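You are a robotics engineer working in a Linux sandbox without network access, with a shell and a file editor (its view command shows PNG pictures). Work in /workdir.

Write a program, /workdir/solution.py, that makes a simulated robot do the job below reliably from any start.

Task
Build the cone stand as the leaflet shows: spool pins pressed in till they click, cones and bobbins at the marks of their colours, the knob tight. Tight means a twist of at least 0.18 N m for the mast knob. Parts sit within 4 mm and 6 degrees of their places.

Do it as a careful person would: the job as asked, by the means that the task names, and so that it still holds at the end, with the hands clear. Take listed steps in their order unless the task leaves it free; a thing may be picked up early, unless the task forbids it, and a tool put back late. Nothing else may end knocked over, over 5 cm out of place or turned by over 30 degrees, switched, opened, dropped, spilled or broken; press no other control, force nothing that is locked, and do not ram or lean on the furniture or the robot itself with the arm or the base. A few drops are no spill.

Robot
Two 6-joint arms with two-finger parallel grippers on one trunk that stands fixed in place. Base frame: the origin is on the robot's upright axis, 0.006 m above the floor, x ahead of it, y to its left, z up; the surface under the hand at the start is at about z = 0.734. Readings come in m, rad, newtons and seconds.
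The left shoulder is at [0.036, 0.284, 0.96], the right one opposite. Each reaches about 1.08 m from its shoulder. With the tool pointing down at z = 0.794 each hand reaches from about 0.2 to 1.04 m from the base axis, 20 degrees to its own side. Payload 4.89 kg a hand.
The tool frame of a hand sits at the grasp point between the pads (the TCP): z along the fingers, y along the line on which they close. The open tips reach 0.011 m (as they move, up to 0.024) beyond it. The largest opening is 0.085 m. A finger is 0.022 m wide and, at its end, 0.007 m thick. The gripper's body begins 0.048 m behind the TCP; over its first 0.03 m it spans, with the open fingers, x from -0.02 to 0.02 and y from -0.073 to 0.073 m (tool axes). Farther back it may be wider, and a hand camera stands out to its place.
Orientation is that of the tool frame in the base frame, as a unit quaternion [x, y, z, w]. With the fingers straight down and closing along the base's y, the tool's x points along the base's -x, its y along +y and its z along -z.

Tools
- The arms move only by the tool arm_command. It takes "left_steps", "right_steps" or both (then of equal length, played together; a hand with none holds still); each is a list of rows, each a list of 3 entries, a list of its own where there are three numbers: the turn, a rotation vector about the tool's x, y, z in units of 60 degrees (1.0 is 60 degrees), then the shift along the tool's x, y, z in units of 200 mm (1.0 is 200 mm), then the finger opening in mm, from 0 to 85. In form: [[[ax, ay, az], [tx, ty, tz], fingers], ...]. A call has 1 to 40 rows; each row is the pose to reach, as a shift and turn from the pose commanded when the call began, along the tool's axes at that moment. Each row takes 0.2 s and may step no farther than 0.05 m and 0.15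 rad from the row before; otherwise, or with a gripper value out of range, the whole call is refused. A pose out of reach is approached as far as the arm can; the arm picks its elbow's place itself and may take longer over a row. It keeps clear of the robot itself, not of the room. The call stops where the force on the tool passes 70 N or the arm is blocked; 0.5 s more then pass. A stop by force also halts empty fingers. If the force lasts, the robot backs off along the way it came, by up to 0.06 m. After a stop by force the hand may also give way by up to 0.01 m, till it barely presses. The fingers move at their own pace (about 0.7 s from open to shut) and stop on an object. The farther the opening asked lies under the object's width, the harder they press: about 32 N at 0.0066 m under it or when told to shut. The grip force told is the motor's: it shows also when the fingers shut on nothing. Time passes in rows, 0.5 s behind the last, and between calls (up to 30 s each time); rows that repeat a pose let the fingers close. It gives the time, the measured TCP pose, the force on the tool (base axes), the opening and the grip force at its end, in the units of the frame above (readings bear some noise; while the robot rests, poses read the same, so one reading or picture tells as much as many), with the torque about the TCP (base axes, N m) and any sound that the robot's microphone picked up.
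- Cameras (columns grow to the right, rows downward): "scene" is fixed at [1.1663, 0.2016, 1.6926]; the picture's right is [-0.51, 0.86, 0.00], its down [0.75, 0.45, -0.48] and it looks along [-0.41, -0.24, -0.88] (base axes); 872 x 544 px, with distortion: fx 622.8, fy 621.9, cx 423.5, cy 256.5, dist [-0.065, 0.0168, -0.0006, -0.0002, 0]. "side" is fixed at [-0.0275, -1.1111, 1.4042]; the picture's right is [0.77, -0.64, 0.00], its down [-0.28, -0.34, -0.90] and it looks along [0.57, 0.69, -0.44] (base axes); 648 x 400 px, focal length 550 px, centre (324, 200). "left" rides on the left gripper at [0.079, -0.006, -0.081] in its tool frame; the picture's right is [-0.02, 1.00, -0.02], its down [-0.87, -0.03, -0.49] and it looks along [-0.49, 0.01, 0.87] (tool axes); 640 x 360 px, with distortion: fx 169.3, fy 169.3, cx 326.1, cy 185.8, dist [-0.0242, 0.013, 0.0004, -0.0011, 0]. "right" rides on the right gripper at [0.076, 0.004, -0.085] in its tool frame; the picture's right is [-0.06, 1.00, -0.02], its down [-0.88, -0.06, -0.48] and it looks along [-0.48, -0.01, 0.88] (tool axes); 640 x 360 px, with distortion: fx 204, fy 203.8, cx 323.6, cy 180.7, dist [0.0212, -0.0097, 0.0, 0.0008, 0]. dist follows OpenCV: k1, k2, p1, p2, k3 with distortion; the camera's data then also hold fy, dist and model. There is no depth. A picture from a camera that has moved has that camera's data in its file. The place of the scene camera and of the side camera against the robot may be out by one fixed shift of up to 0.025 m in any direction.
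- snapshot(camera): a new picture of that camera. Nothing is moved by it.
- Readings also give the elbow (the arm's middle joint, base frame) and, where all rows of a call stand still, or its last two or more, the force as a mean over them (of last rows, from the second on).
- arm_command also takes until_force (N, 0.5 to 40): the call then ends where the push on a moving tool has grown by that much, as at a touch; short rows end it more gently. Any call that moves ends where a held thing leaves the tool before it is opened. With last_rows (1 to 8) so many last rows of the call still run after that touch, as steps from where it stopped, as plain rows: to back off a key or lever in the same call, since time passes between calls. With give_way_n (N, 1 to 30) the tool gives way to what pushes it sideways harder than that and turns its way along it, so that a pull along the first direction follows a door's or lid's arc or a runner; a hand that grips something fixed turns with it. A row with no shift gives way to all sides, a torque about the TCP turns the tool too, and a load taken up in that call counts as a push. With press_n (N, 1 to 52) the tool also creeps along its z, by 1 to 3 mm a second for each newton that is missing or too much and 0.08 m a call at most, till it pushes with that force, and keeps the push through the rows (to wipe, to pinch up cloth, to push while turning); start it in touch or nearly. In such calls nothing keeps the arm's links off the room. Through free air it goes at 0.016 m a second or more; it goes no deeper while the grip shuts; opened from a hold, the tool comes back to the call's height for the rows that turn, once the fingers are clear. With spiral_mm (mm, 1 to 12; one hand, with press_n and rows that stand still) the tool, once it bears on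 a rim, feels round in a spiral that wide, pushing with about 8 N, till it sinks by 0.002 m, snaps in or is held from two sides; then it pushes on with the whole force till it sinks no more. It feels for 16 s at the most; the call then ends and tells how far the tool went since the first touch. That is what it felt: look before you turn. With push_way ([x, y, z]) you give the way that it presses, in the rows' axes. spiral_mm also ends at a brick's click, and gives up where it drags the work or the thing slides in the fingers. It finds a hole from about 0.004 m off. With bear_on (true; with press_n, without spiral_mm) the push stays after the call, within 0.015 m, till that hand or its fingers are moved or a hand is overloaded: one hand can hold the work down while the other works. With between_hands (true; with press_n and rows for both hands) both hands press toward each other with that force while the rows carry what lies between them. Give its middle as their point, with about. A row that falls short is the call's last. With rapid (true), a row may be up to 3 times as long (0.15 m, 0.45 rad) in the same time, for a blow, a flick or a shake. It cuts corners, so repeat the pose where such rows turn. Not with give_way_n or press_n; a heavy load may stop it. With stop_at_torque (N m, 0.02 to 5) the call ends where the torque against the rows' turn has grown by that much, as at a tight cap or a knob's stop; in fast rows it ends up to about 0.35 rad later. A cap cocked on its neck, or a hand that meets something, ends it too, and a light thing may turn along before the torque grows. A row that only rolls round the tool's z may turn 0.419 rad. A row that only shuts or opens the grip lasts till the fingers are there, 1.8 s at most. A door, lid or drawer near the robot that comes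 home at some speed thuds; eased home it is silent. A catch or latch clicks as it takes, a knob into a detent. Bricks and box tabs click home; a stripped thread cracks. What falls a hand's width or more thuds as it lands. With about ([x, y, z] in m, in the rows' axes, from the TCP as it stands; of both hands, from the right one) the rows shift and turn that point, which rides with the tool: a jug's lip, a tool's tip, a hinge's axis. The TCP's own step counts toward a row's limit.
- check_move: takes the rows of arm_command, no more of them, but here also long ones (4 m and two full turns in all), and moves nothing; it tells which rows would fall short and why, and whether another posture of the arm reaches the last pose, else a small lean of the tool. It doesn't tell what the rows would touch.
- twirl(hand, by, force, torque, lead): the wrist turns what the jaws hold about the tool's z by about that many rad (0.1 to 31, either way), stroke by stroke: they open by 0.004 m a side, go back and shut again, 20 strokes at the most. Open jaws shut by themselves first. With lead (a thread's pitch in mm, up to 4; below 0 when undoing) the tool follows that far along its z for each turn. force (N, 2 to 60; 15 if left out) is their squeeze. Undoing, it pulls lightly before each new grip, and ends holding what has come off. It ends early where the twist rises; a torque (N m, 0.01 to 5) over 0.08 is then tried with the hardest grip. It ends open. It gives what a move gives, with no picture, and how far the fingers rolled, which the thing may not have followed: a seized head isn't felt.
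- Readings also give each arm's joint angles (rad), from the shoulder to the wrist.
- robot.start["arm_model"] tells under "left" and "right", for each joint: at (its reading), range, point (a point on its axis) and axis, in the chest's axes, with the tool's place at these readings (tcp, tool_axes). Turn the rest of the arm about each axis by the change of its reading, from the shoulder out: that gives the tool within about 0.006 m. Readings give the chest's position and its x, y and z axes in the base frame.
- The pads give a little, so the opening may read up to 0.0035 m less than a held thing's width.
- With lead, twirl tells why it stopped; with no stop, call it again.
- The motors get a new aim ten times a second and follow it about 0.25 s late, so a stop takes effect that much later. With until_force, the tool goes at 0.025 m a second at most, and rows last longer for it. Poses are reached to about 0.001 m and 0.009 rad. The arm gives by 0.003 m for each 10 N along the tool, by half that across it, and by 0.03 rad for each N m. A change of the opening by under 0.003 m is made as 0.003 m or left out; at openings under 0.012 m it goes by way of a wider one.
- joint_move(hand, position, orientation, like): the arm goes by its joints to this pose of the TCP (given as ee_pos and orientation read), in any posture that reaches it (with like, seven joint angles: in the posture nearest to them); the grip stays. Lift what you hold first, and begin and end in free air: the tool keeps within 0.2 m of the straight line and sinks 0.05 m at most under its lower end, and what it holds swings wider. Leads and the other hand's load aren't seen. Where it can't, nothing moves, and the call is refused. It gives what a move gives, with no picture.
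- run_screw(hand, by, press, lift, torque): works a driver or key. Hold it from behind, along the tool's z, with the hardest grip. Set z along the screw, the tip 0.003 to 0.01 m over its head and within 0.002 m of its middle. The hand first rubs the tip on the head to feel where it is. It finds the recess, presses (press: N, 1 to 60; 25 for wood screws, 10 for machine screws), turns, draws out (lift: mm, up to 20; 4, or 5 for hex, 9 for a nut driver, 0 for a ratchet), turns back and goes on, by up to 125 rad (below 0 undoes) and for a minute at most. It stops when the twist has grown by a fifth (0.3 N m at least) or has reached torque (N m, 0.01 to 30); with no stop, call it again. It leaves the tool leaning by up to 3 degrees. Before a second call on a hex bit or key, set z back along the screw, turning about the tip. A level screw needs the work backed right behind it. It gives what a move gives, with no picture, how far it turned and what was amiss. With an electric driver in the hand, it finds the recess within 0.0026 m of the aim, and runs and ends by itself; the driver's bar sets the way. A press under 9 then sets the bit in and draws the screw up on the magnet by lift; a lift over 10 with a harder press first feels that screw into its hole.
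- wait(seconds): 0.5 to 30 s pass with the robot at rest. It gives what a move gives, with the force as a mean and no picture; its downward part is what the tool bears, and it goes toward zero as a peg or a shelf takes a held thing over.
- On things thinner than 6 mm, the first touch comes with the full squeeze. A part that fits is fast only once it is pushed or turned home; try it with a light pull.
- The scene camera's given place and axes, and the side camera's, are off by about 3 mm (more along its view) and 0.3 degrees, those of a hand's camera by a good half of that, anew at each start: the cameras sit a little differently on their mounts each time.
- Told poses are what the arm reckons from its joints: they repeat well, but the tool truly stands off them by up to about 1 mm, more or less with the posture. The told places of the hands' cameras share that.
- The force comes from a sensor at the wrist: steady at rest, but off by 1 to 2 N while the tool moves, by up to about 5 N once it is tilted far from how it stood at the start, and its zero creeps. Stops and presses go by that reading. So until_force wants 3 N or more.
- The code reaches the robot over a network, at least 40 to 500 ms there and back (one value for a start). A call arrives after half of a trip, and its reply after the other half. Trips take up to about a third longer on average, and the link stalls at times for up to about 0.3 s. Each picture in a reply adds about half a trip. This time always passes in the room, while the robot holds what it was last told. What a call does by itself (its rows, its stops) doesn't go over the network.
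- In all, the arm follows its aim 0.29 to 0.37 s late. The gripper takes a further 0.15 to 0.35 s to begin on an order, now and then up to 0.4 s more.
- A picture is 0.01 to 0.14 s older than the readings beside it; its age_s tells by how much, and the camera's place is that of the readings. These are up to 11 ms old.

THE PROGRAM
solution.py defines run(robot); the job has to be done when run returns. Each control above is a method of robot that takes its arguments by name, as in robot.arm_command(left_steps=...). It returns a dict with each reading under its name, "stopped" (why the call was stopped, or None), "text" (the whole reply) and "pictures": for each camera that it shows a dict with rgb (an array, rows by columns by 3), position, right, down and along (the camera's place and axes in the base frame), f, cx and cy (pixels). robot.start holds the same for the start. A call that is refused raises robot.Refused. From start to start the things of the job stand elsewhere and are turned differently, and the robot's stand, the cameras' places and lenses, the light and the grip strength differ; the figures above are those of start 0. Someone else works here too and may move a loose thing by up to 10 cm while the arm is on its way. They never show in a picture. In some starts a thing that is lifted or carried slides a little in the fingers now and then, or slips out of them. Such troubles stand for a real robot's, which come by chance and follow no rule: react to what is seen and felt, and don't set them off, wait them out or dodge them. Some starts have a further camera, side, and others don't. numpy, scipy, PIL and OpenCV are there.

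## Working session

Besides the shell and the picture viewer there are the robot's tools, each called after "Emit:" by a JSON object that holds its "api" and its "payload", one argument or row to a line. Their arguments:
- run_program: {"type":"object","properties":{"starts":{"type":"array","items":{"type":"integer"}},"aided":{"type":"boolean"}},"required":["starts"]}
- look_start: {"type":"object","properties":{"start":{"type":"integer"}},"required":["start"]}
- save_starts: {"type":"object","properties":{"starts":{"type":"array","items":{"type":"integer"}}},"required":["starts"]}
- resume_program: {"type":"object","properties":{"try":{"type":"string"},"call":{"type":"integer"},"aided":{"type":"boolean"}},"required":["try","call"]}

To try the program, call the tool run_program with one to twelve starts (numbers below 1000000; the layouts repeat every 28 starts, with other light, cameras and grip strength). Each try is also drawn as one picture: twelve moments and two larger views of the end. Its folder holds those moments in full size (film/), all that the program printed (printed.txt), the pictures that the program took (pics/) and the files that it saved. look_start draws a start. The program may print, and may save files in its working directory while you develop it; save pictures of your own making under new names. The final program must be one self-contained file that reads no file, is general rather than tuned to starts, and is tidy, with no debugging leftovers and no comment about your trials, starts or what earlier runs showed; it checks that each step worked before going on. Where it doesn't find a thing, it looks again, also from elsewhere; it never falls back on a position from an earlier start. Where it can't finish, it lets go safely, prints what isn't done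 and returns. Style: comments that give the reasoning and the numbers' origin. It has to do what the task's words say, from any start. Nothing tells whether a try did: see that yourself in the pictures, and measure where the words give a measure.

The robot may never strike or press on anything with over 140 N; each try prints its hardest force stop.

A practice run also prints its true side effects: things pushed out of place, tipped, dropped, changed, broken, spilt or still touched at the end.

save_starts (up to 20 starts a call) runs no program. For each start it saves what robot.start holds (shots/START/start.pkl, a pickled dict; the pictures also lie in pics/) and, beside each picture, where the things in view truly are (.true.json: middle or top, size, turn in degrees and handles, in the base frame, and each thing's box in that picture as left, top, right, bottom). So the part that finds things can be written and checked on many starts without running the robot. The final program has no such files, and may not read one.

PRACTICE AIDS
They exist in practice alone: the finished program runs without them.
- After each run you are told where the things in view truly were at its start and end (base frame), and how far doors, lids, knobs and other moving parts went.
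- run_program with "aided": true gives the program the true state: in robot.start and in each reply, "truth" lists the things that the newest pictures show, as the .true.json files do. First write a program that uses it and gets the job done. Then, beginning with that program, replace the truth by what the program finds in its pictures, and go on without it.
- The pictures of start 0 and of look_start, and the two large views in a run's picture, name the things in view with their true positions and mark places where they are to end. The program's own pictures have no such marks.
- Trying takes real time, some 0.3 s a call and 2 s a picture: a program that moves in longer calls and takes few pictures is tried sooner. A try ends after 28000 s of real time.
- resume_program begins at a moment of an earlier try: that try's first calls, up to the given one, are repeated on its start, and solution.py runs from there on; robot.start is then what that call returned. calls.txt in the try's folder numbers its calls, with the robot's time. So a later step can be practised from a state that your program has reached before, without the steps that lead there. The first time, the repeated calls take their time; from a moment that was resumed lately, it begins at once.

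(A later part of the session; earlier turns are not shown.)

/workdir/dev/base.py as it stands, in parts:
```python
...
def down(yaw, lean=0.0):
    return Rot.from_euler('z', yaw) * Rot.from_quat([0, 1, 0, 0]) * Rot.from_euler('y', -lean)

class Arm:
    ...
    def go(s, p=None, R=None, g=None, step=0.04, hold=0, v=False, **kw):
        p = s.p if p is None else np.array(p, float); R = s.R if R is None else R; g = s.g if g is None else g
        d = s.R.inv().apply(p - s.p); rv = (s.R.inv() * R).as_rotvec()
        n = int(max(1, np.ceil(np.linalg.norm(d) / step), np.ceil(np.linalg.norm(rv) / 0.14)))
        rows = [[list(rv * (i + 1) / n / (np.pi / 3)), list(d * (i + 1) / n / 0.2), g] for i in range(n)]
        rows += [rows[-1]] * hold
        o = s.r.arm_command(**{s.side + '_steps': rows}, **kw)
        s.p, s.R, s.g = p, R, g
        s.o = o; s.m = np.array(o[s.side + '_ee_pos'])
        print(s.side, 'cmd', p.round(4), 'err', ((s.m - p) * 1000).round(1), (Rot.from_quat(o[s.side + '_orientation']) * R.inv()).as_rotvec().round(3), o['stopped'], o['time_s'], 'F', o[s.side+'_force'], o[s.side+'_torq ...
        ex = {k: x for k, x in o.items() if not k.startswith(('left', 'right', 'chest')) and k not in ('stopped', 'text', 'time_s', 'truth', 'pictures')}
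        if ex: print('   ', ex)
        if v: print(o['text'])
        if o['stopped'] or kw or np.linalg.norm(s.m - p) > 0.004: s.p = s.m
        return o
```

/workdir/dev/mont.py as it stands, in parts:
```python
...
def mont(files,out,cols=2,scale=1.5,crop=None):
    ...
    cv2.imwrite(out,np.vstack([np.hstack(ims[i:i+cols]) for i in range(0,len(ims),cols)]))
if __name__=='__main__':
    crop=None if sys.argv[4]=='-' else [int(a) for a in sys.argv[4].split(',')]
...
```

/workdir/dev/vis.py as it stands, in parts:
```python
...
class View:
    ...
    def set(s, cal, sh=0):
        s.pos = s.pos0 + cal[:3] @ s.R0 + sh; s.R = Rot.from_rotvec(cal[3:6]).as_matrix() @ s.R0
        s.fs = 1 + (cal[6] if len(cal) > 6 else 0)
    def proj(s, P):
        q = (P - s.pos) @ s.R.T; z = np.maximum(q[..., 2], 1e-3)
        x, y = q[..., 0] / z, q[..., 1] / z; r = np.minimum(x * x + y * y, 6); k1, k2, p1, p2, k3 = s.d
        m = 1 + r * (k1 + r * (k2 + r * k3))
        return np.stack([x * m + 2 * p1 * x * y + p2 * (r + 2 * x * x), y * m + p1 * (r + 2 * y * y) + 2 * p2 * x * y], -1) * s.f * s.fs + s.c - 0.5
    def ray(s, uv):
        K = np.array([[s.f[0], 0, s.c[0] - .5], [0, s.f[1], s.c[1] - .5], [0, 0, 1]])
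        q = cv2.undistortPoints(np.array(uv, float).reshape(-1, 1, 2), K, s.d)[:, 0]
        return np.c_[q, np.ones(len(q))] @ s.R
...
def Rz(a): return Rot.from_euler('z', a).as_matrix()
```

View /workdir/v/a.png

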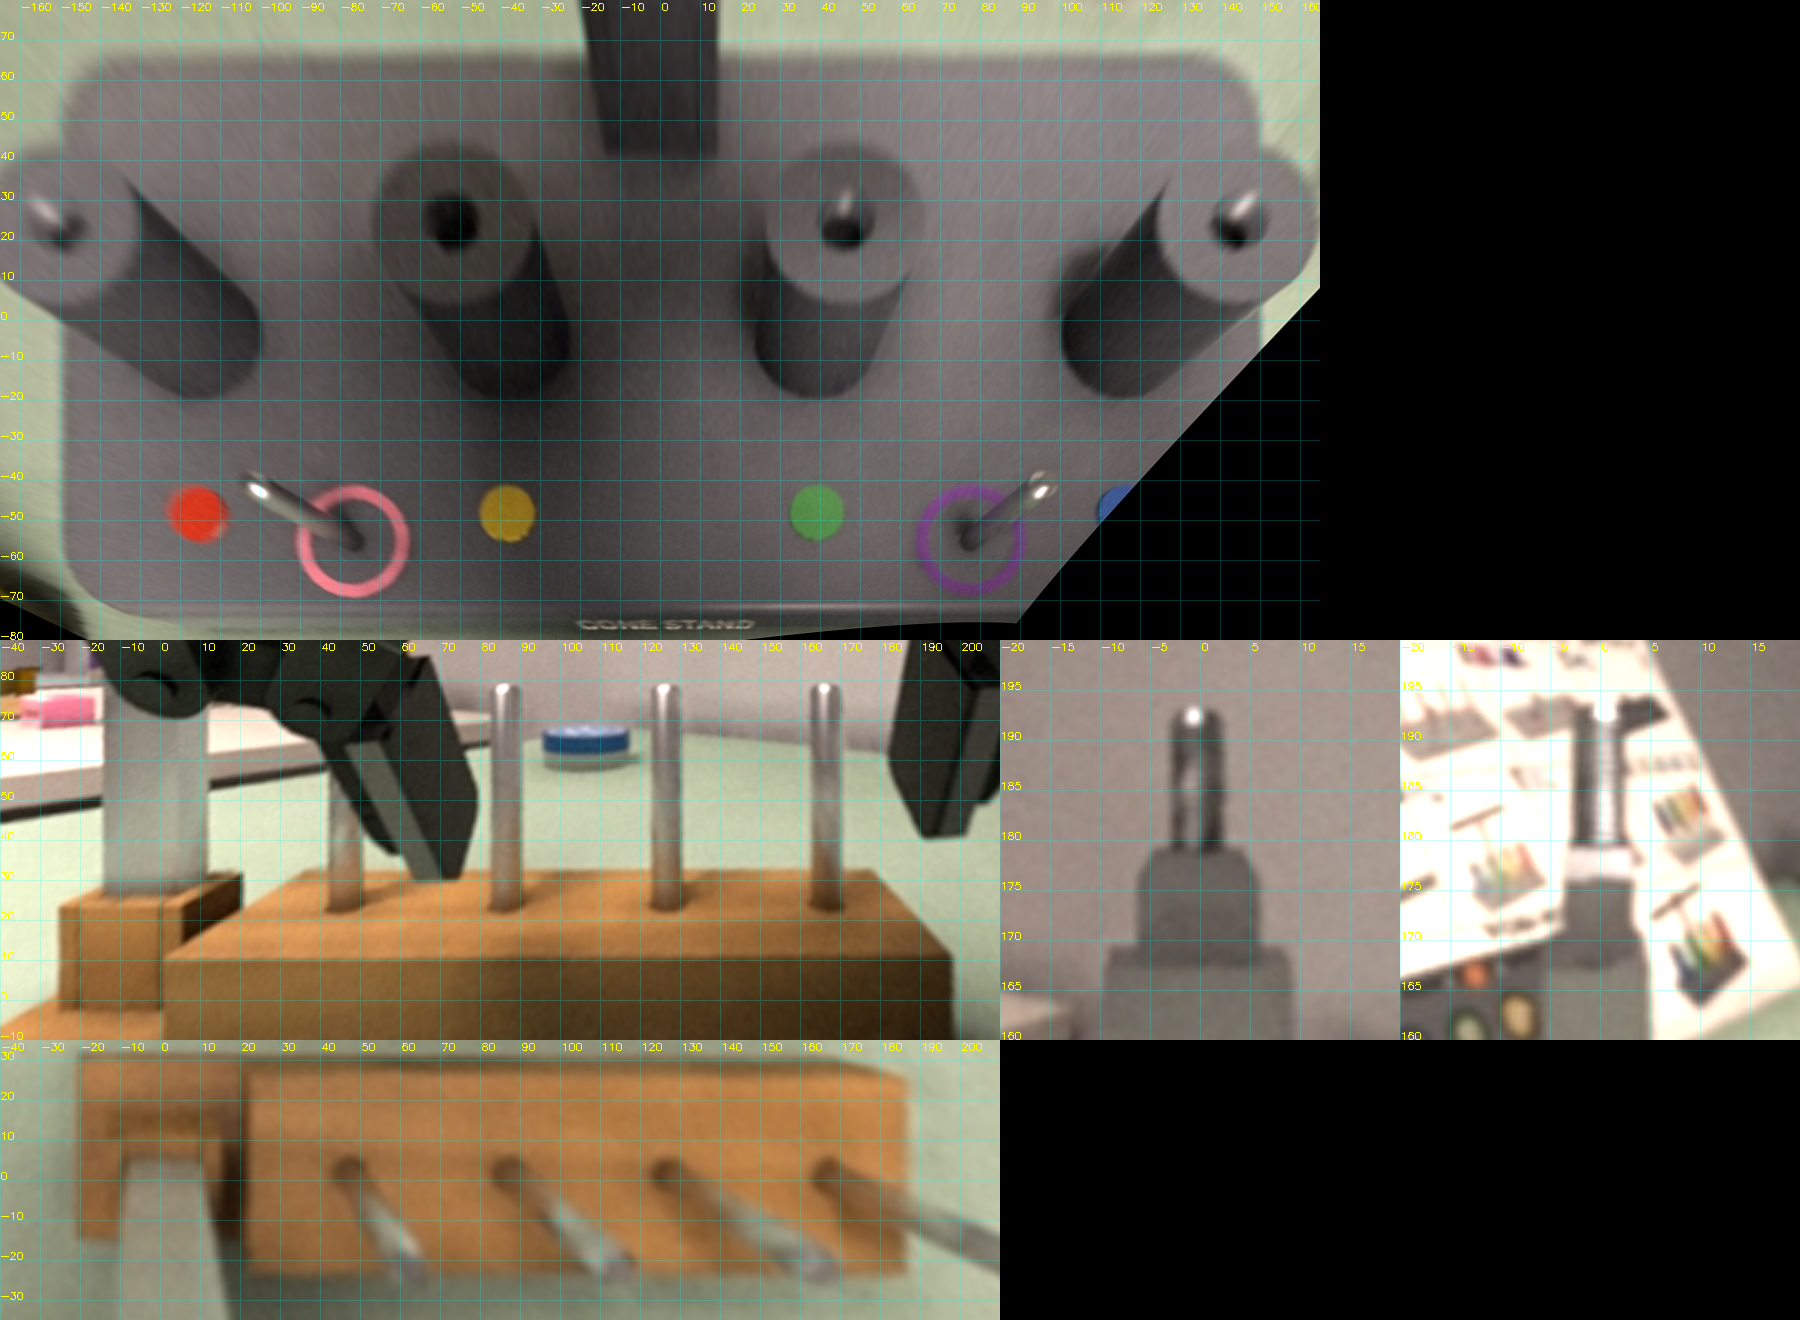

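```bash
cd /workdir; cat > dev/meas.py <<'E'
import sys; sys.path.insert(0,'dev')
from vis import *; from mont import mont
from scipy.optimize import least_squares
def circ(r,z,at=(0,0),n=24,a0=0,a1=2*np.pi):
    a=a0+(np.arange(n)+.5)/n*(a1-a0)
    return np.c_[at[0]+r*np.cos(a),at[1]+r*np.sin(a),z+0*a,-np.sin(a),np.cos(a),0*a]
def line(a,b,n=8):
    a=np.array(a,float);b=np.array(b,float);t=(np.arange(n)+1)/(n+1)
    return np.c_[a+t[:,None]*(b-a),np.tile((b-a)/np.linalg.norm(b-a),(n,1))]
def rect(hx,hy,z,at=(0,0),n=6):
    c=[(at[0]+i*hx,at[1]+j*hy,z) for i,j in((1,1),(-1,1),(-1,-1),(1,-1))]
    return np.vstack([line(c[i-1],c[i],n) for i in range(4)])
def posts(hx,hy,z0,z1,at=(0,0),n=6):
    return np.vstack([line((at[0]+i*hx,at[1]+j*hy,z0),(at[0]+i*hx,at[1]+j*hy,z1),n) for i,j in((1,1),(-1,1),(-1,-1),(1,-1))])
def sil(c,z0,z1,r0,r1,at=(0,0),n=6):
    d=c[:2]-at;k=(r0-r1)/(z1-z0);h=np.arccos(np.clip((r0-k*(c[2]-z0))/np.hypot(*d),-1,1));a=np.arctan2(d[1],d[0])
    return np.vstack([line((at[0]+r0*np.cos(b),at[1]+r0*np.sin(b),z0),(at[0]+r1*np.cos(b),at[1]+r1*np.sin(b),z1),n) for b in(a-h,a+h)])
def pfr(z0,z1,r0,r1,at=(0,0)):
    a=np.arange(32)/32*2*np.pi;k=(r0-r1)/(z1-z0)
    N=np.c_[np.cos(a),np.sin(a),k+0*a];d=N[:,:2]@at+r0*.994+k*z0
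    return np.vstack([N,[0,0,1],[0,0,-1]]),np.r_[d,z1,-z0]
def pbox(hx,hy,z0,z1,at=(0,0)):
    return np.vstack([np.eye(3),-np.eye(3)]),np.array([at[0]+hx,at[1]+hy,z1,hx-at[0],hy-at[1],-z0])
def hidden(P,c,S):
    h=np.zeros(len(P),bool)
    for N,d in S:
        a=P@N.T-d+.15;b=(c-P)@N.T
        with np.errstate(all='ignore'): t=-a/b
        h|=np.maximum(np.where(b<0,t,-9).max(1),0)<np.minimum(np.where(b>0,t,9).min(1),1)
    return h
def measure(V,model,par,free,out=None,reach=(5,4,3,2,2,2),shift=0.15,show=None):
    par=dict(par)
    for k in 'c0 c1 c2 c3 c4 c5 c6'.split(): par.setdefault(k,0.)
    for i in range(len(V)):
        for a in 'xyz': par.setdefault(f'v{i}{a}',0.)
    free=free.split()+[f'v{i}{a}' for i in range(len(V)) for a in 'xyz']
    sm=[cv2.GaussianBlur(v.rgb,(0,0),.6) for v in V]
    def pr(p,vis=False):
        q=type('q',(),p);R=Rz(np.radians(q.yaw))*q.s/1000;o=np.array([q.x,q.y,q.z])/1000;res=[]
        for i,v in enumerate(V):
            v.set(np.array([p[f'c{k}'] for k in range(7)])/1000,np.array([p[f'v{i}{a}'] for a in 'xyz'])/1000)
            c=np.linalg.solve(R,v.pos-o);E,S=model(q,c)
            uv=v.proj(E[:,:3]@R.T+o)
            if vis:
                t=v.proj((E[:,:3]+.3*E[:,3:])@R.T+o)-uv;n=np.c_[t[:,1],-t[:,0]];n/=np.linalg.norm(n,axis=1)[:,None]+1e-9
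                ok=~hidden(E[:,:3],c,S)&(uv>6).all(1)&(uv<np.array(v.rgb.shape[1::-1])-6).all(1)
                res.append((uv,n,ok))
            else: res.append(uv)
        return res
    for rc in reach:
        M=[]
        for v,im,(uv,n,ok) in zip(V,sm,pr(par,True)):
            t=np.arange(-rc-.5,rc+.51,.25);c=v.at(uv[:,None]+t[None,:,None]*n[:,None],im)
            g=np.linalg.norm(c[:,4:]-c[:,:-4],axis=2);t=t[2:-2];k=g.argmax(1);ok=ok&(k>0)&(k<len(t)-1)&(g.max(1)>4)
            k=np.clip(k,1,len(t)-2);i=np.arange(len(k));a,b,cc=g[i,k-1],g[i,k],g[i,k+1]
            d=t[k]+.25*np.clip(.5*(a-cc)/(a-2*b+cc-1e-9),-1,1)
            M.append((uv+d[:,None]*n,n,ok))
        def f(x):
            p=dict(par);p.update(zip(free,x))
            return np.concatenate([((uv-m)*n).sum(1)[ok] for uv,(m,n,ok) in zip(pr(p),M)]+[np.repeat(x[-3*len(V):]/shift*.03,100)])
        r=least_squares(f,np.array([par[k] for k in free],float),loss='cauchy',f_scale=.4,max_nfev=6,x_scale=1.0);par.update(zip(free,r.x))
    print('med',np.median(np.abs(r.fun[:-300*len(V)])).round(2),' '.join(f'{k}={par[k]:.2f}' for k in free if k[0]!='v'));print(r.x[-3*len(V):].reshape(-1,3).round(1).tolist())
    ims=[]
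    for i,(v,(uv,n,ok)) in enumerate(zip(V,pr(par,True))):
        if show is not None and i not in show: continue
        lo=uv[ok].min(0)-8;hi=uv[ok].max(0)+8;k=min(600/(hi-lo)[0],330/(hi-lo)[1])
        im=cv2.warpAffine(np.clip(v.rgb[:,:,::-1]*1.4,0,255).astype(np.uint8),np.array([[k,0,-k*lo[0]],[0,k,-k*lo[1]]]),(600,330),flags=cv2.INTER_CUBIC)
        for u in (uv[ok]-lo)*k: cv2.circle(im,(int(round(u[0])),int(round(u[1]))),1,(0,255,255),-1)
        ims.append(im)
    return par,ims
def foot(q,c):
    E=[];S=[pbox(140,72,0,q.ph-.1)]
    for k in(-1.5,-.5,.5,1.5):
        at=(k*q.bp,q.by);E+=[circ(q.br,q.bh,at),circ(q.hr,q.bh,at,16),circ(q.br,q.ph,at),sil(c,q.ph,q.bh,q.br,q.br,at,3),circ(q.dr,q.mh,(k*q.bp,q.dy))];S+=[pfr(q.ph,q.bh,q.br,q.br,at)]
    for k in(-1,1):
        at=(k*q.px,q.py);E+=[circ(q.r1,q.mh,at),circ(q.r2,q.mh,at),sil(c,q.ph,q.pt-2,q.pr,q.pr,at)];S+=[pfr(q.ph,q.pt,q.pr,q.pr,at)]
    at=(0,q.sy);E+=[rect(q.sx1,q.sy1,q.sh,at),rect(q.sx2,q.sy2,q.sh,at),rect(q.sx1,q.sy1,q.ph,at),posts(q.sx1,q.sy1,q.ph,q.sh,at)];S+=[pbox(q.sx1,q.sy1,q.ph,q.sh,at)]
    for k in(-1,1): E+=[line((-130,k*q.hy,q.oh),(130,k*q.hy,q.oh),30),line((k*q.hx,-50,q.oh),(k*q.hx,50,q.oh),20)]
    return np.vstack(E),S
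FP=dict(x=816,y=-85,z=749.4,yaw=-96,s=1.047,ph=12,mh=12,oh=11,bp=78,by=-5,br=15,bh=27,hr=5.5,dr=7,dy=-48,px=78,py=-55,r1=14,r2=11,pt=32,pr=2.5,sy=54,sx1=14,sy1=10,sx2=10,sy2=6,sh=44,hx=155,hy=72.5)
if __name__=='__main__':
    P=pickle.load(open('runs/004_start16/pics.pkl','rb')); V=[View(p[1]) for p in P]
    par,ims=measure(V[:12],foot,FP,'x y yaw ph mh oh bp by br bh hr dr dy px py r1 r2 pr sy sx1 sy1 sx2 sy2 sh hx hy c0 c1 c2 c3 c4 c5 c6',show=[1,2,3,9,10,11])
    mont(ims,'v/a.png',3,1)
    P=pickle.load(open('runs/003_start0/pics.pkl','rb')); V=[View(p['pictures']['right']) for p in P[4:8]]
    par,ims=measure(V,foot,dict(FP,x=803,y=-164,z=734,yaw=-95,s=.977),'x y yaw ph mh oh bp by br bh hr dr dy px py r1 r2 pr sy sx1 sy1 sx2 sy2 sh hx hy c0 c1 c2 c3 c4 c5 c6')
E
time python3 dev/meas.py
```

```text
med 0.25 x=816.23 y=-84.73 yaw=-95.82 ph=14.09 mh=14.35 oh=12.93 bp=77.85 by=-2.35 br=15.89 bh=29.75 hr=4.19 dr=6.84 dy=-47.43 px=77.89 py=-54.30 r1=14.00 r2=10.72 pr=2.59 sy=53.30 sx1=14.14 sy1=10.23 sx2=9.29 sy2=3.62 sh=43.85 hx=153.98 hy=71.84 c0=0.76 c1=1.48 c2=-0.34 c3=0.13 c4=1.14 c5=0.32 c6=2.63
[[0.1, 0.1, 0.0], [-0.1, -0.2, -0.1], [0.1, 0.0, -0.1], [-0.0, 0.0, -0.1], [-0.0, -0.1, 0.2], [-0.1, 0.1, 0.1], [-0.1, 0.0, 0.2], [-0.0, 0.1, -0.0], [-0.1, -0.3, 0.1], [-0.0, 0.0, -0.1], [0.3, -0.1, -0.1], [0.0, 0.3, -0.0]]
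med 0.45 x=803.20 y=-163.23 yaw=-94.76 ph=12.38 mh=12.83 oh=10.80 bp=78.54 by=-2.48 br=15.66 bh=28.07 hr=4.42 dr=6.68 dy=-47.64 px=78.55 py=-54.79 r1=14.07 r2=10.63 pr=2.58 sy=53.40 sx1=14.16 sy1=9.92 sx2=9.24 sy2=5.84 sh=43.61 hx=155.42 hy=72.73 c0=-0.76 c1=0.03 c2=0.16 c3=0.06 c4=0.28 c5=0.17 c6=0.06
[[-0.1, -0.1, 0.0], [0.3, -0.3, -0.2], [0.7, -0.0, -0.5], [-1.0, -0.0, -0.2]]
real	0m21.640s
user	0m24.214s
sys	0m0.444s
```

View /workdir/v/a.png

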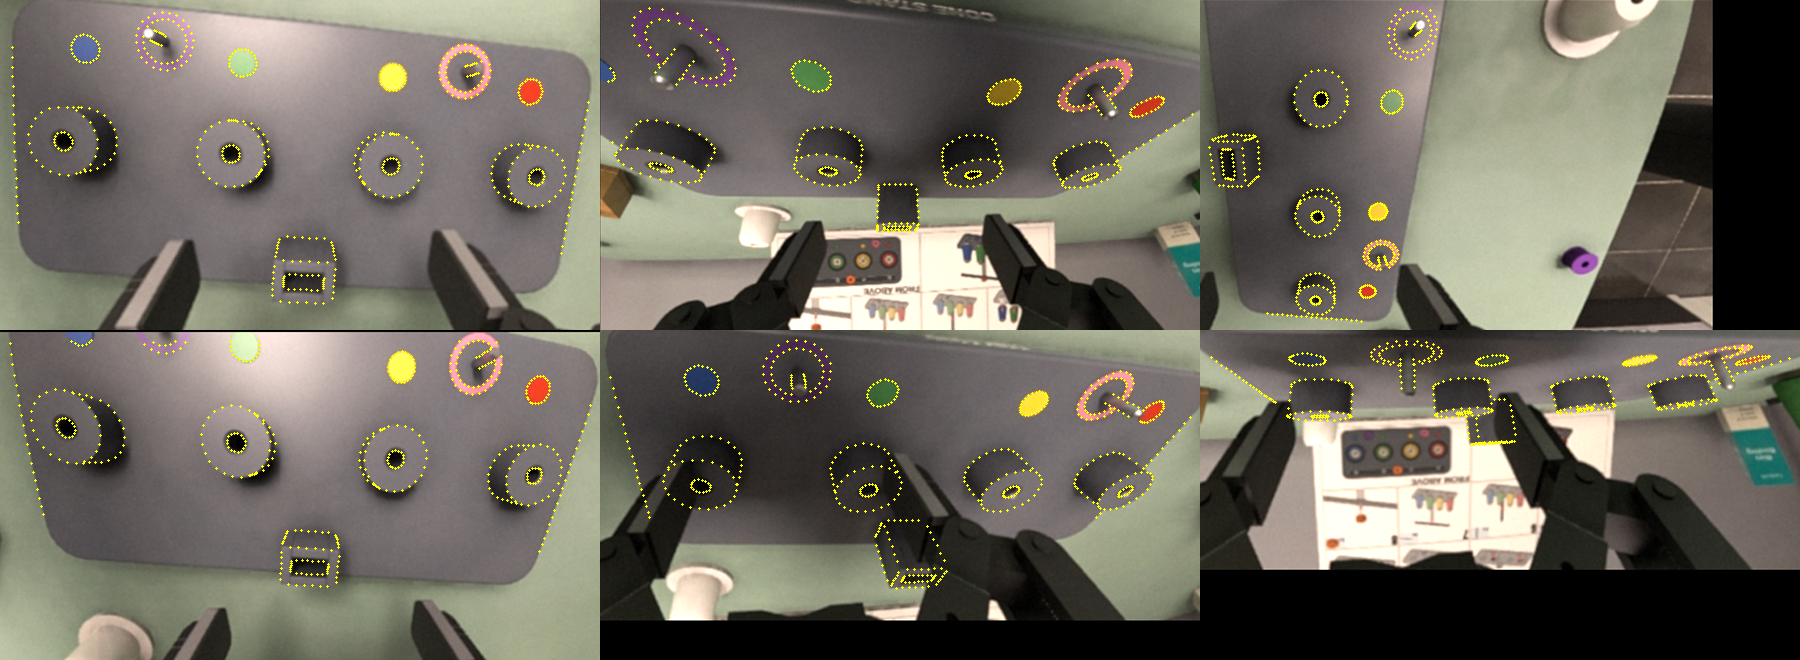

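```bash
cd /workdir; cat > dev/meas2.py <<'E'
from meas import *
P=pickle.load(open('runs/004_start16/pics.pkl','rb')); V=[View(p[1]) for p in P]
C=dict(c0=.76,c1=1.48,c2=-.34,c3=.13,c4=1.14,c5=.32,c6=2.63,z=749.4,s=1.046,yaw=0)
def holder(q,c):
    return np.vstack([circ(q.rf,q.hf),circ(q.r0,q.hf),circ(q.r1,q.h),circ(q.hr,q.h),sil(c,q.hf,q.h-1,q.r0,q.r2,n=12)]),[pfr(0,q.hf,q.rf,q.rf),pfr(q.hf,q.h,q.r0,q.r1)]
def bob(q,c):
    return np.vstack([circ(q.r,q.h),circ(q.hr,q.h),sil(c,1,q.h-1,q.r2,q.r2,n=4)]),[pfr(0,q.h,q.r2,q.r2)]
def cone(q,c):
    return np.vstack([circ(q.rt,q.h),circ(q.hr,q.h),circ(q.r1,q.h1),circ(q.r0,q.h0),sil(c,q.h0,q.h1,q.r0,q.r1,n=20),sil(c,0,q.h0,q.rb,q.rb,n=4)]),[pfr(q.h0,q.h1,q.r0,q.r1),pfr(0,q.h,q.rb,q.rt)]
def bar(q,c):
    E=[rect(q.hx,q.hy,q.h,n=20),rect(q.bx,q.by,q.h2),rect(q.sx,q.sy,q.h2)]
    for k in(-1.5,-.5,.5,1.5):E+=[circ(q.r1,q.he,(k*q.bp,0)),circ(q.r2,q.he,(k*q.bp,0),12)]
    return np.vstack(E),[]
def rack(q,c):
    E=[rect(q.hx,q.hy,q.h,(q.cx,0),n=20),rect(q.hx,q.hy,0,(q.cx,0),n=20),line((q.ex,-20,q.eh),(q.ex,20,q.eh)),rect(q.sx,q.sy,q.sh),posts(q.mx,q.my,40,q.mh,n=20),rect(q.mx,q.my,q.mh),posts(q.tx,q.ty,q.mh,q.th-2),rect(q.tx-1,q.ty-1,q.th),sil(c,q.th,192,q.sr,q.sr)]
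    S=[pbox(q.hx,q.hy,0,q.h,(q.cx,0)),pbox(q.sx,q.sy,0,q.sh),pbox(q.mx,q.my,0,q.mh),pbox(q.tx,q.ty,0,q.th-2)]
    for k in range(4): E+=[sil(c,q.h,76,q.pr,q.pr,(q.p0+k*q.pp,0),10)];S+=[pfr(0,78,q.pr,q.pr,(q.p0+k*q.pp,0))]
    return np.vstack(E),S
I=[]
par,ims=measure([V[i] for i in(21,22,23,3,5)],holder,dict(C,x=638,y=-169,rf=25,hf=3,r0=17,r1=13.5,r2=14,h=35,hr=4.5),'x y rf hf r0 r1 r2 h hr',show=[1,2]);I+=ims
par,ims=measure([V[i] for i in(25,26,21,3)],bob,dict(C,x=591,y=19,r=10.5,r2=10,h=12,hr=3),'x y r r2 h hr',show=[1]);I+=ims
r=V[15].ray([[424,133]])[0];k=V[15].pos+r*(.763-V[15].pos[2])/r[2];print(k)
par,ims=measure([V[i] for i in(15,16,3,4,5,6,7,22,24)],bob,dict(C,x=k[0]*1e3,y=k[1]*1e3,r=14,r2=14,h=13,hr=3),'x y r r2 h hr',show=[2,7]);I+=ims
C0=dict(z=749.4,s=1.046,yaw=0)
par,ims=measure([V[i] for i in(30,31,32,33,34)],bar,dict(C0,x=913,y=432,yaw=-173,hx=135,hy=8,h=10,bx=12,by=10,h2=12,sx=6.3,sy=3.5,r1=5,r2=2.5,he=11,bp=78),'x y yaw hx hy h bx by h2 sx sy r1 r2 he bp c0 c1 c2 c3 c4 c5',show=[2,4]);I+=ims
C0.update({k:par[k] for k in par if k[0]=='c'})
par,ims=measure([V[i] for i in(27,28,29)],cone,dict(C0,x=617,y=219,rt=14,h=100,hr=10,r1=18,h1=92,r0=27.5,h0=8,rb=22),'x y rt h hr r1 h1 r0 h0 rb',show=[0,2],reach=(9,7,5,3,3,2,2));I+=ims
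par,ims=measure([V[i] for i in range(12,21)],rack,dict(C,x=753,y=-473,yaw=53,hx=83,hy=25,h=25,cx=104,ex=-25,eh=5,sx=14,sy=10,sh=30,mx=9,my=5,mh=169,tx=6,ty=3.3,th=179,sr=2.5,pr=4,p0=46,pp=40),'x y yaw hx hy h cx ex eh sx sy sh mx my mh tx ty th sr pr p0 pp',show=[1,3,4,8],reach=(4,3,2,2,1.5));I+=ims
mont(I[1:],'v/a.png',3,1)
E
time python3 dev/meas2.py
```

```text
med 0.16 x=638.54 y=-169.10 rf=26.11 hf=4.05 r0=17.53 r1=12.05 r2=14.82 h=35.09 hr=4.40
[[-0.1, 0.1, -0.1], [-0.1, 0.1, 0.0], [0.3, -0.2, -0.0], [-0.2, -0.1, 0.2], [0.0, 0.0, 0.0]]
med 0.2 x=591.32 y=19.40 r=10.50 r2=9.93 h=11.23 hr=2.84
[[-0.0, 0.1, -0.1], [0.0, 0.1, 0.4], [-0.0, -0.3, -0.4], [0.0, 0.1, 0.1]]
[ 0.70027685 -0.25645956  0.763     ]
med 0.67 x=700.65 y=-254.68 r=16.35 r2=14.48 h=14.71 hr=4.88
[[-0.2, 0.0, 0.0], [-0.0, 0.2, 0.2], [-0.0, -0.0, -0.0], [0.0, -0.2, 0.1], [-0.0, -0.0, 0.0], [0.0, 0.0, -0.1], [0.1, -0.2, 0.1], [0.1, 0.1, -0.2], [0.0, -0.0, -0.1]]Traceback (most recent call last):
  File "/workdir/dev/meas2.py", line 23, in <module>
    par,ims=measure([V[i] for i in(15,16,3,4,5,6,7,22,24)],bob,dict(C,x=k[0]*1e3,y=k[1]*1e3,r=14,r2=14,h=13,hr=3),'x y r r2 h hr',show=[2,7]);I+=ims
            ~~~~~~~^^^^^^^^^^^^^^^^^^^^^^^^^^^^^^^^^^^^^^^^^^^^^^^^^^^^^^^^^^^^^^^^^^^^^^^^^^^^^^^^^^^^^^^^^^^^^^^^^^^^^^^^^^^^^^^^^^^^^^^^^^
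  File "/workdir/dev/meas.py", line 66, in measure
    lo=uv[ok].min(0)-8;hi=uv[ok].max(0)+8;k=min(600/(hi-lo)[0],330/(hi-lo)[1])
       ~~~~~~~~~~^^^
    return umr_minimum(a, axis, None, out, keepdims, initial, where)
ValueError: zero-size array to reduction operation minimum which has no identity

real	0m4.891s
user	0m8.112s
sys	0m0.248s
```

View /workdir/v/a.png

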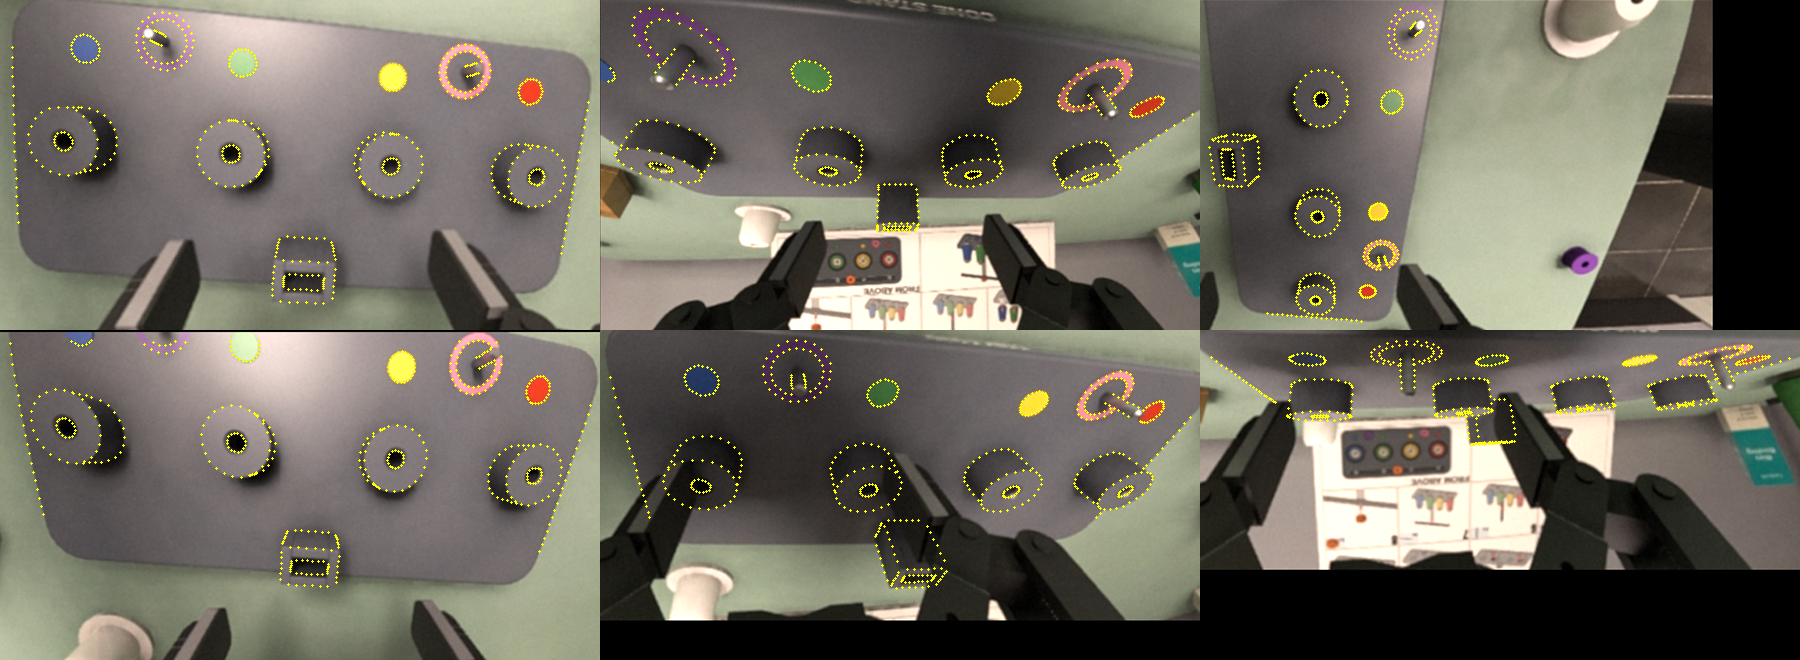

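```bash
cd /workdir; sed -i 's/if show is not None and i not in show: continue/if (show is not None and i not in show) or not ok.any(): continue/' dev/meas.py; sed -i "s/x=k\[0\]\*1e3,y=k\[1\]\*1e3,r=14,r2=14,h=13,hr=3),'x y r r2 h hr',show=\[2,7\]/x=700,y=-253,r=14,r2=14,h=13,hr=3),'x y r r2 h hr',show=[1,7],reach=(5,5,4,4,3,2,2)/" dev/meas2.py; python3 dev/meas2.py | grep med
```

```text
med 0.16 x=638.54 y=-169.10 rf=26.11 hf=4.05 r0=17.53 r1=12.05 r2=14.82 h=35.09 hr=4.40
med 0.2 x=591.32 y=19.40 r=10.50 r2=9.93 h=11.23 hr=2.84
med 0.37 x=698.80 y=-249.26 r=13.31 r2=13.02 h=15.14 hr=-0.01
med 0.17 x=913.48 y=432.30 yaw=-173.33 hx=135.12 hy=6.93 h=12.29 bx=12.41 by=9.73 h2=12.15 sx=6.23 sy=3.91 r1=5.14 r2=2.39 he=13.38 bp=78.11 c0=0.52 c1=0.23 c2=-0.59 c3=-1.91 c4=1.80 c5=1.70
med 0.15 x=617.72 y=218.85 rt=13.11 h=100.45 hr=9.33 r1=20.68 h1=87.63 r0=28.16 h0=10.25 rb=22.01
med 0.22 x=753.29 y=-472.31 yaw=52.77 hx=82.48 hy=24.93 h=24.48 cx=104.49 ex=-23.05 eh=3.98 sx=14.57 sy=10.76 sh=29.19 mx=9.00 my=5.02 mh=169.95 tx=5.75 ty=3.74 th=180.56 sr=2.67 pr=3.82 p0=46.95 pp=40.00
```

View /workdir/v/a.png

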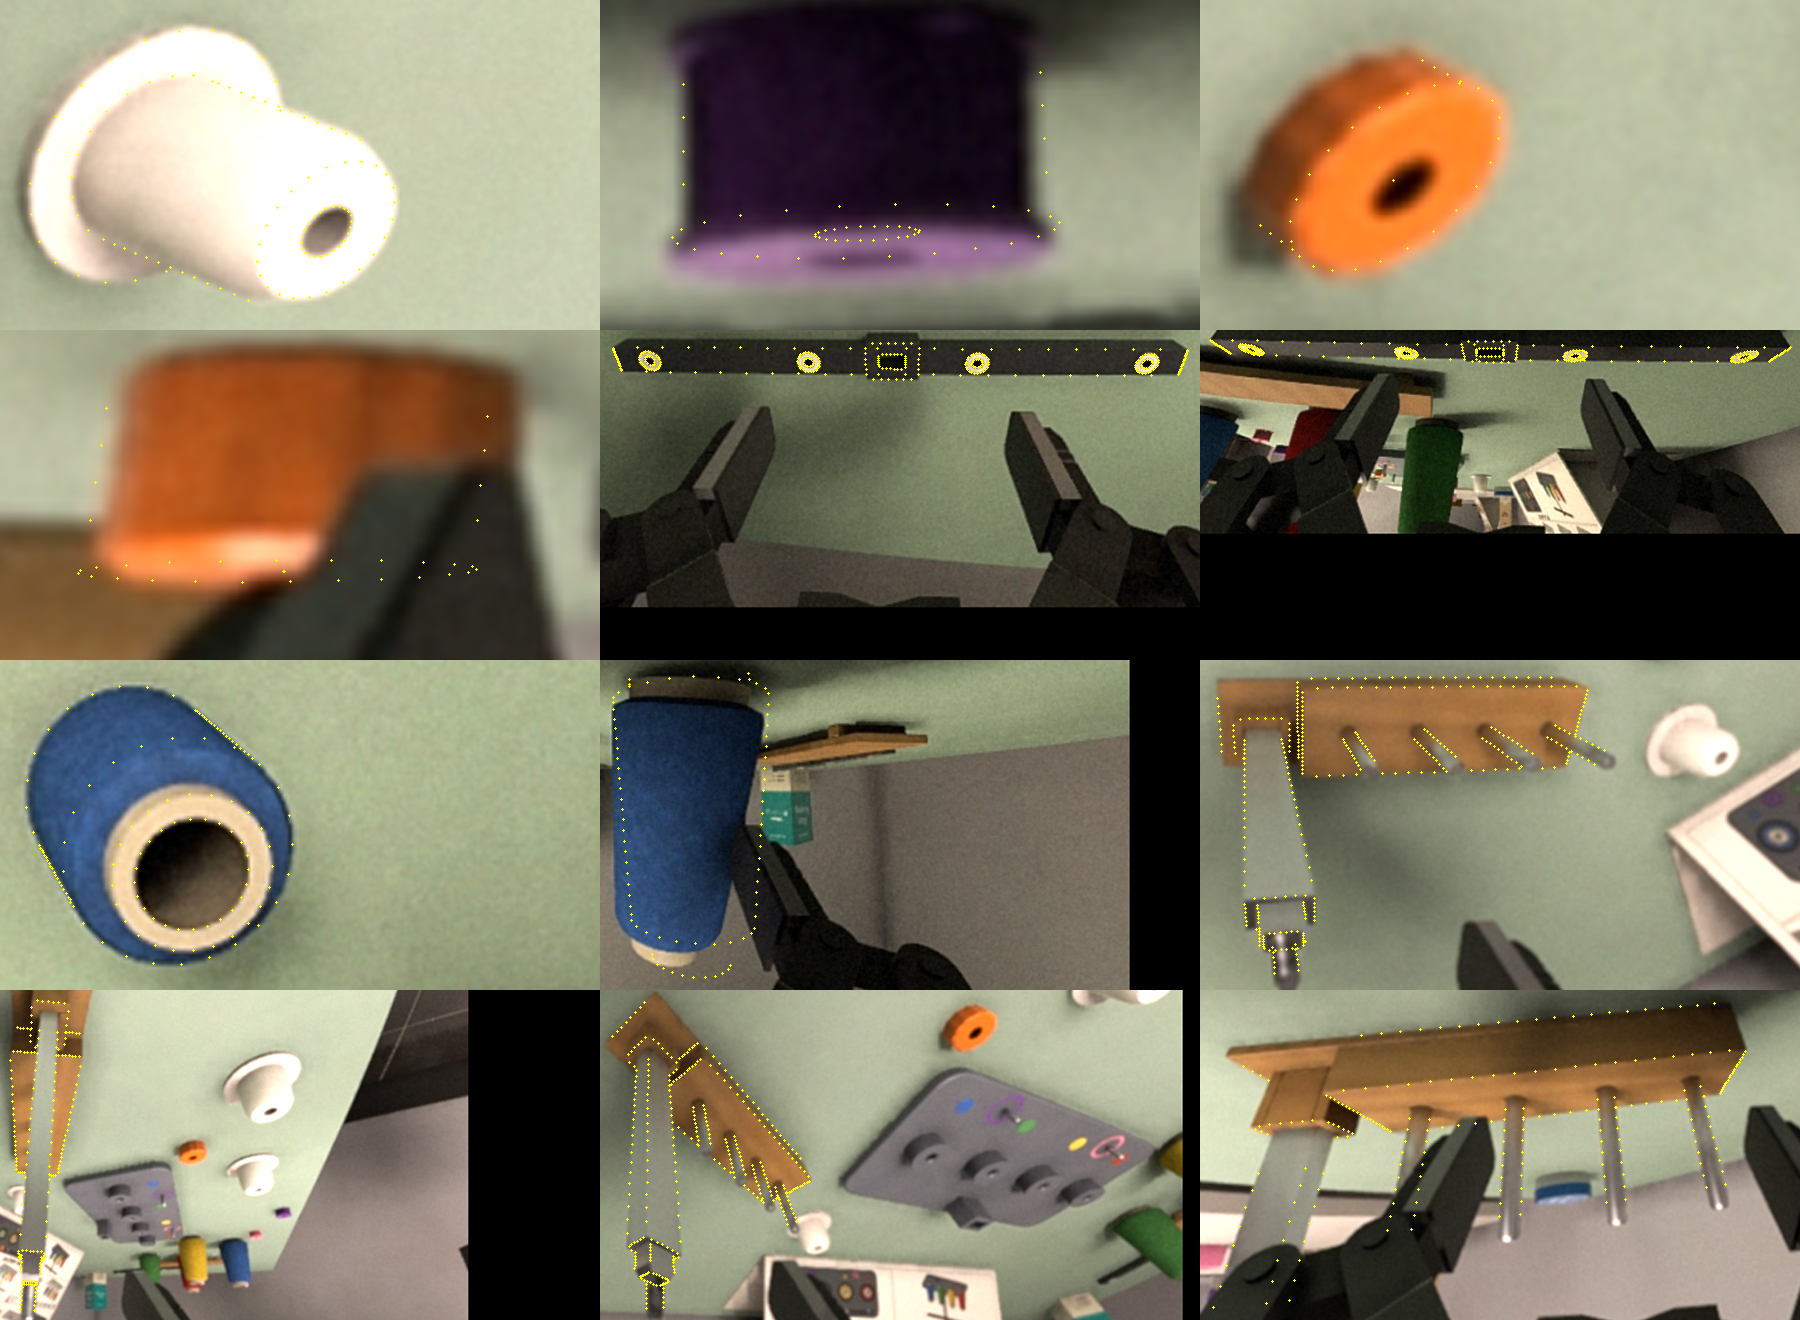

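```bash
cd /workdir
python3 - <<'E'
import sys; sys.path.insert(0,'dev')
from vis import *
P=pickle.load(open('runs/003_start0/pics.pkl','rb'))
for i,uv in((6,[(1405.5-960)/1.5,45/1.5]),(8,[(1512-960)/1.5,(1345.5-1080)/1.5])):
    v=View(P[i]['pictures']['right']);r=v.ray([uv])[0];print(v.pos+r*(.7477-v.pos[2])/r[2])
E
cat dev/base.py > solution.py; cat >> solution.py <<'E'
def tip(w): return (24.3 - 57.15 + np.sqrt(57.15**2 - (w/2 - 5.2)**2)) / 1000
Z = np.array([0, 0, 1.])
def run(robot):
    L = Arm(robot, 'left'); A = Arm(robot, 'right')
    pics = []
    def snap(c, tag):
        o = robot.snapshot(camera=c); a = L if c == 'left' else A
        pics.append((tag, o['pictures'][c], {k: v for k, v in a.o.items() if k != 'truth'}, o['truth'])); pickle.dump(pics, open('pics.pkl', 'wb'))
        print('  SNAP', len(pics) - 1, tag, [(t['centre'], t['tilt'], t['foot_top_z']) for t in o['truth'] if tag in t['name'] and np.hypot(*(np.array(t['centre'])-a.m)[:2]) < .05])
    z0 = 0.7342; s = 0.977e-3; fy = np.radians(-94.8)
    def F(x, y, z): return np.array([.8032, -.1636, z0]) + Rot.from_euler('z', fy).apply([x, y, z]) * s
    def pick(A, p, h, R, g, tag, up=.08):
        A.go(p + Z * (h + up), R, g); A.go(p + Z * h, step=.02); A.go(g=0); A.go(p + Z * (h + up), step=.02, hold=2); snap(A.side, tag)
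    def show(o): print('   ', {k: x for k, x in o.items() if not k.startswith(('left', 'chest')) and k not in ('text', 'truth', 'pictures')})
    h = tip(20) + .002
    pick(A, np.array([.603, -.369, z0]), h, down(0), 40, 'bobbin')
    t = F(78, -54.5, 14) + Z * h
    A.go(t + Z * .05); A.go(t + Z * .028); snap('right', 'bobbin')
    A.go(t - Z * .002, step=.002, until_force=4, v=True); snap('right', 'bobbin')
    A.go(g=35); A.go(t + Z * .06); snap('right', 'bobbin')
    A.go(t + Z * .15)
    for k, p in ((1.5, [.86, -.443]), (.5, [.863, -.482])):
        h = .075 * .977 + .003
        pick(A, np.r_[p, z0 + .005], h, down(1.7), 25, 'pin', .05)
        t = F(78 * k, -2.5, 30) + Z * h
        A.go(t + Z * .03, down(0)); A.go(t + Z * .004, hold=2); snap('right', 'pin')
        if k == 1.5:
            A.go(t - Z * .03, step=.002, until_force=5); snap('right', 'pin')
            for i in range(9): A.go(A.p - Z * .0015, hold=2); A.p = A.p if i < 8 else A.m
        else:
            A.go(t + [.002, 0.001, .002]); A.go(hold=5, press_n=45, spiral_mm=5, v=True)
        snap('right', 'pin')
        A.go(g=25); A.go(t + Z * .06); snap('right', 'pin')
    for k, p in ((1.5, [.674, -.481]), (.5, [.588, -.565])):
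        h = tip(31) + .014
        pick(A, np.r_[p, z0], h, down(0), 55, 'holder', .11)
        t = F(78 * k, -2.5, 30) + Z * h
        A.go(t + Z * .08); A.go(t + Z * .065, hold=2); snap('right', 'holder')
        A.go(t - Z * .002, step=.003, until_force=5); snap('right', 'holder')
        A.go(g=45); A.go(t + Z * .08); snap('right', 'holder')
    A.go(t + Z * .17)
    h = tip(42) + .06
    pick(A, np.r_[.77, .043, z0], h, down(1.0), 70, 'thread cone', .11)
    t = F(78 * .5, -2.5, 34) + Z * h
    A.go(t + Z * .08); A.go(t + Z * .065, hold=2); snap('right', 'thread cone')
    A.go(t - Z * .004, step=.003, until_force=5); snap('right', 'thread cone')
    A.go(g=60); A.go(t + Z * .08); snap('right', 'thread cone')
    A.go(t + Z * .2)
    h = .16
    pick(A, np.r_[.855, -.598, z0 + .005], h, down(np.radians(8)), 40, 'mast', .15)
    t = F(0, 53.5, 44) + Z * h
    A.go(t + Z * .12, down(fy + np.pi / 2)); A.go(t + Z * .004, hold=2); snap('right', 'mast')
    A.go(t - Z * .04, step=.002, until_force=5); snap('right', 'mast')
    A.go(hold=5, press_n=30, spiral_mm=4); snap('right', 'mast')
    A.go(g=40); A.go(t + Z * .08); snap('right', 'mast')
    A.go([.6, -.45, 1.05])
    h = tip(14) + .002
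    pick(L, np.r_[.763, .262, .747], h, down(np.radians(14)), 40, 'bar', .13)
    L.go([.70, -.12, .9], down(np.pi/2)); L.go([.70, -.12, z0 + h + .001], step=.02); L.go(g=40); L.go([.70, -.12, 1.0]); L.go([.55, .4, 1.05], down(0))
    pick(A, np.r_[.70, -.145, z0], h, down(np.pi/2), 40, 'bar', .24)
    t = F(25/.977, 53.5, 179) + Z * h
    A.go(t + Z * .05, down(fy + np.pi)); A.go(t + Z * .03, hold=2); snap('right', 'bar')
    A.go(t - Z * .01, step=.002, until_force=5); snap('right', 'bar')
    A.go(g=40); A.go(t + Z * .05); snap('right', 'bar')
    h = tip(26) + .003
    pick(A, np.r_[KX, KY, z0], h, down(0), 45, 'knob', .24)
    t = F(0, 53.5, 191) + Z * h
    A.go(t + Z * .04); A.go(t + Z * .02, hold=2); snap('right', 'knob')
    A.go(t - Z * .004, step=.002, until_force=4); snap('right', 'knob')
    print(t)
    for i in range(3):
        o = robot.twirl(hand='right', by=12, torque=0.25, lead=1.0); show(o)
    snap('right', 'knob'); snap('scene', 'knob')
E
```

```text
[ 0.62935206 -0.1740264   0.7477    ]
[ 0.64789495 -0.12282402  0.7477    ]
```

```bash
cd /workdir; python3 - <<'E'
s=open('solution.py').read()
s=s.replace("""        A.go(p + Z * (h + up), R, g); A.go(p + Z * h, step=.02)""","""        A.go(p + Z * (h + up), R, g)
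        for it in range(2):
            A.go(p + Z * (h + .06)); o = robot.snapshot(camera=A.side)
            if tag == 'knob':
                v = View(o['pictures']['right']); c = v.rgb
                m = ((c[..., 0] > 1.5 * c[..., 1]) & (c[..., 1] > 1.5 * c[..., 2]) & (c[..., 0] > 40)).astype(np.uint8)
                m[:, :170] = 0; m[:, 480:] = 0
                cs, hi = cv2.findContours(m, cv2.RETR_CCOMP, cv2.CHAIN_APPROX_NONE)
                M = cv2.moments(max(cs, key=cv2.contourArea)); r = v.ray([[M['m10'] / M['m00'], M['m01'] / M['m00']]])[0]
                q = v.pos + r * (z0 + .007 - v.pos[2]) / r[2]; print('knob', q); p = np.r_[q[:2], p[2]]
            elif tag not in ('bar', 'pin'):
                q = min([np.array(t['centre']) for t in o['truth'] if tag in t['name']], key=lambda c: np.linalg.norm(c - p))
                if np.linalg.norm((q - p)[:2]) < .002: break
                print('MOVED', tag, p, q); p = np.r_[q[:2], p[2]]
            else: break
        A.go(p + Z * h, step=.02)""").replace('KX, KY','.629, -.174')
open('solution.py','w').write(open('dev/vis.py').read()+s)
E
```

```text
(no output)
```

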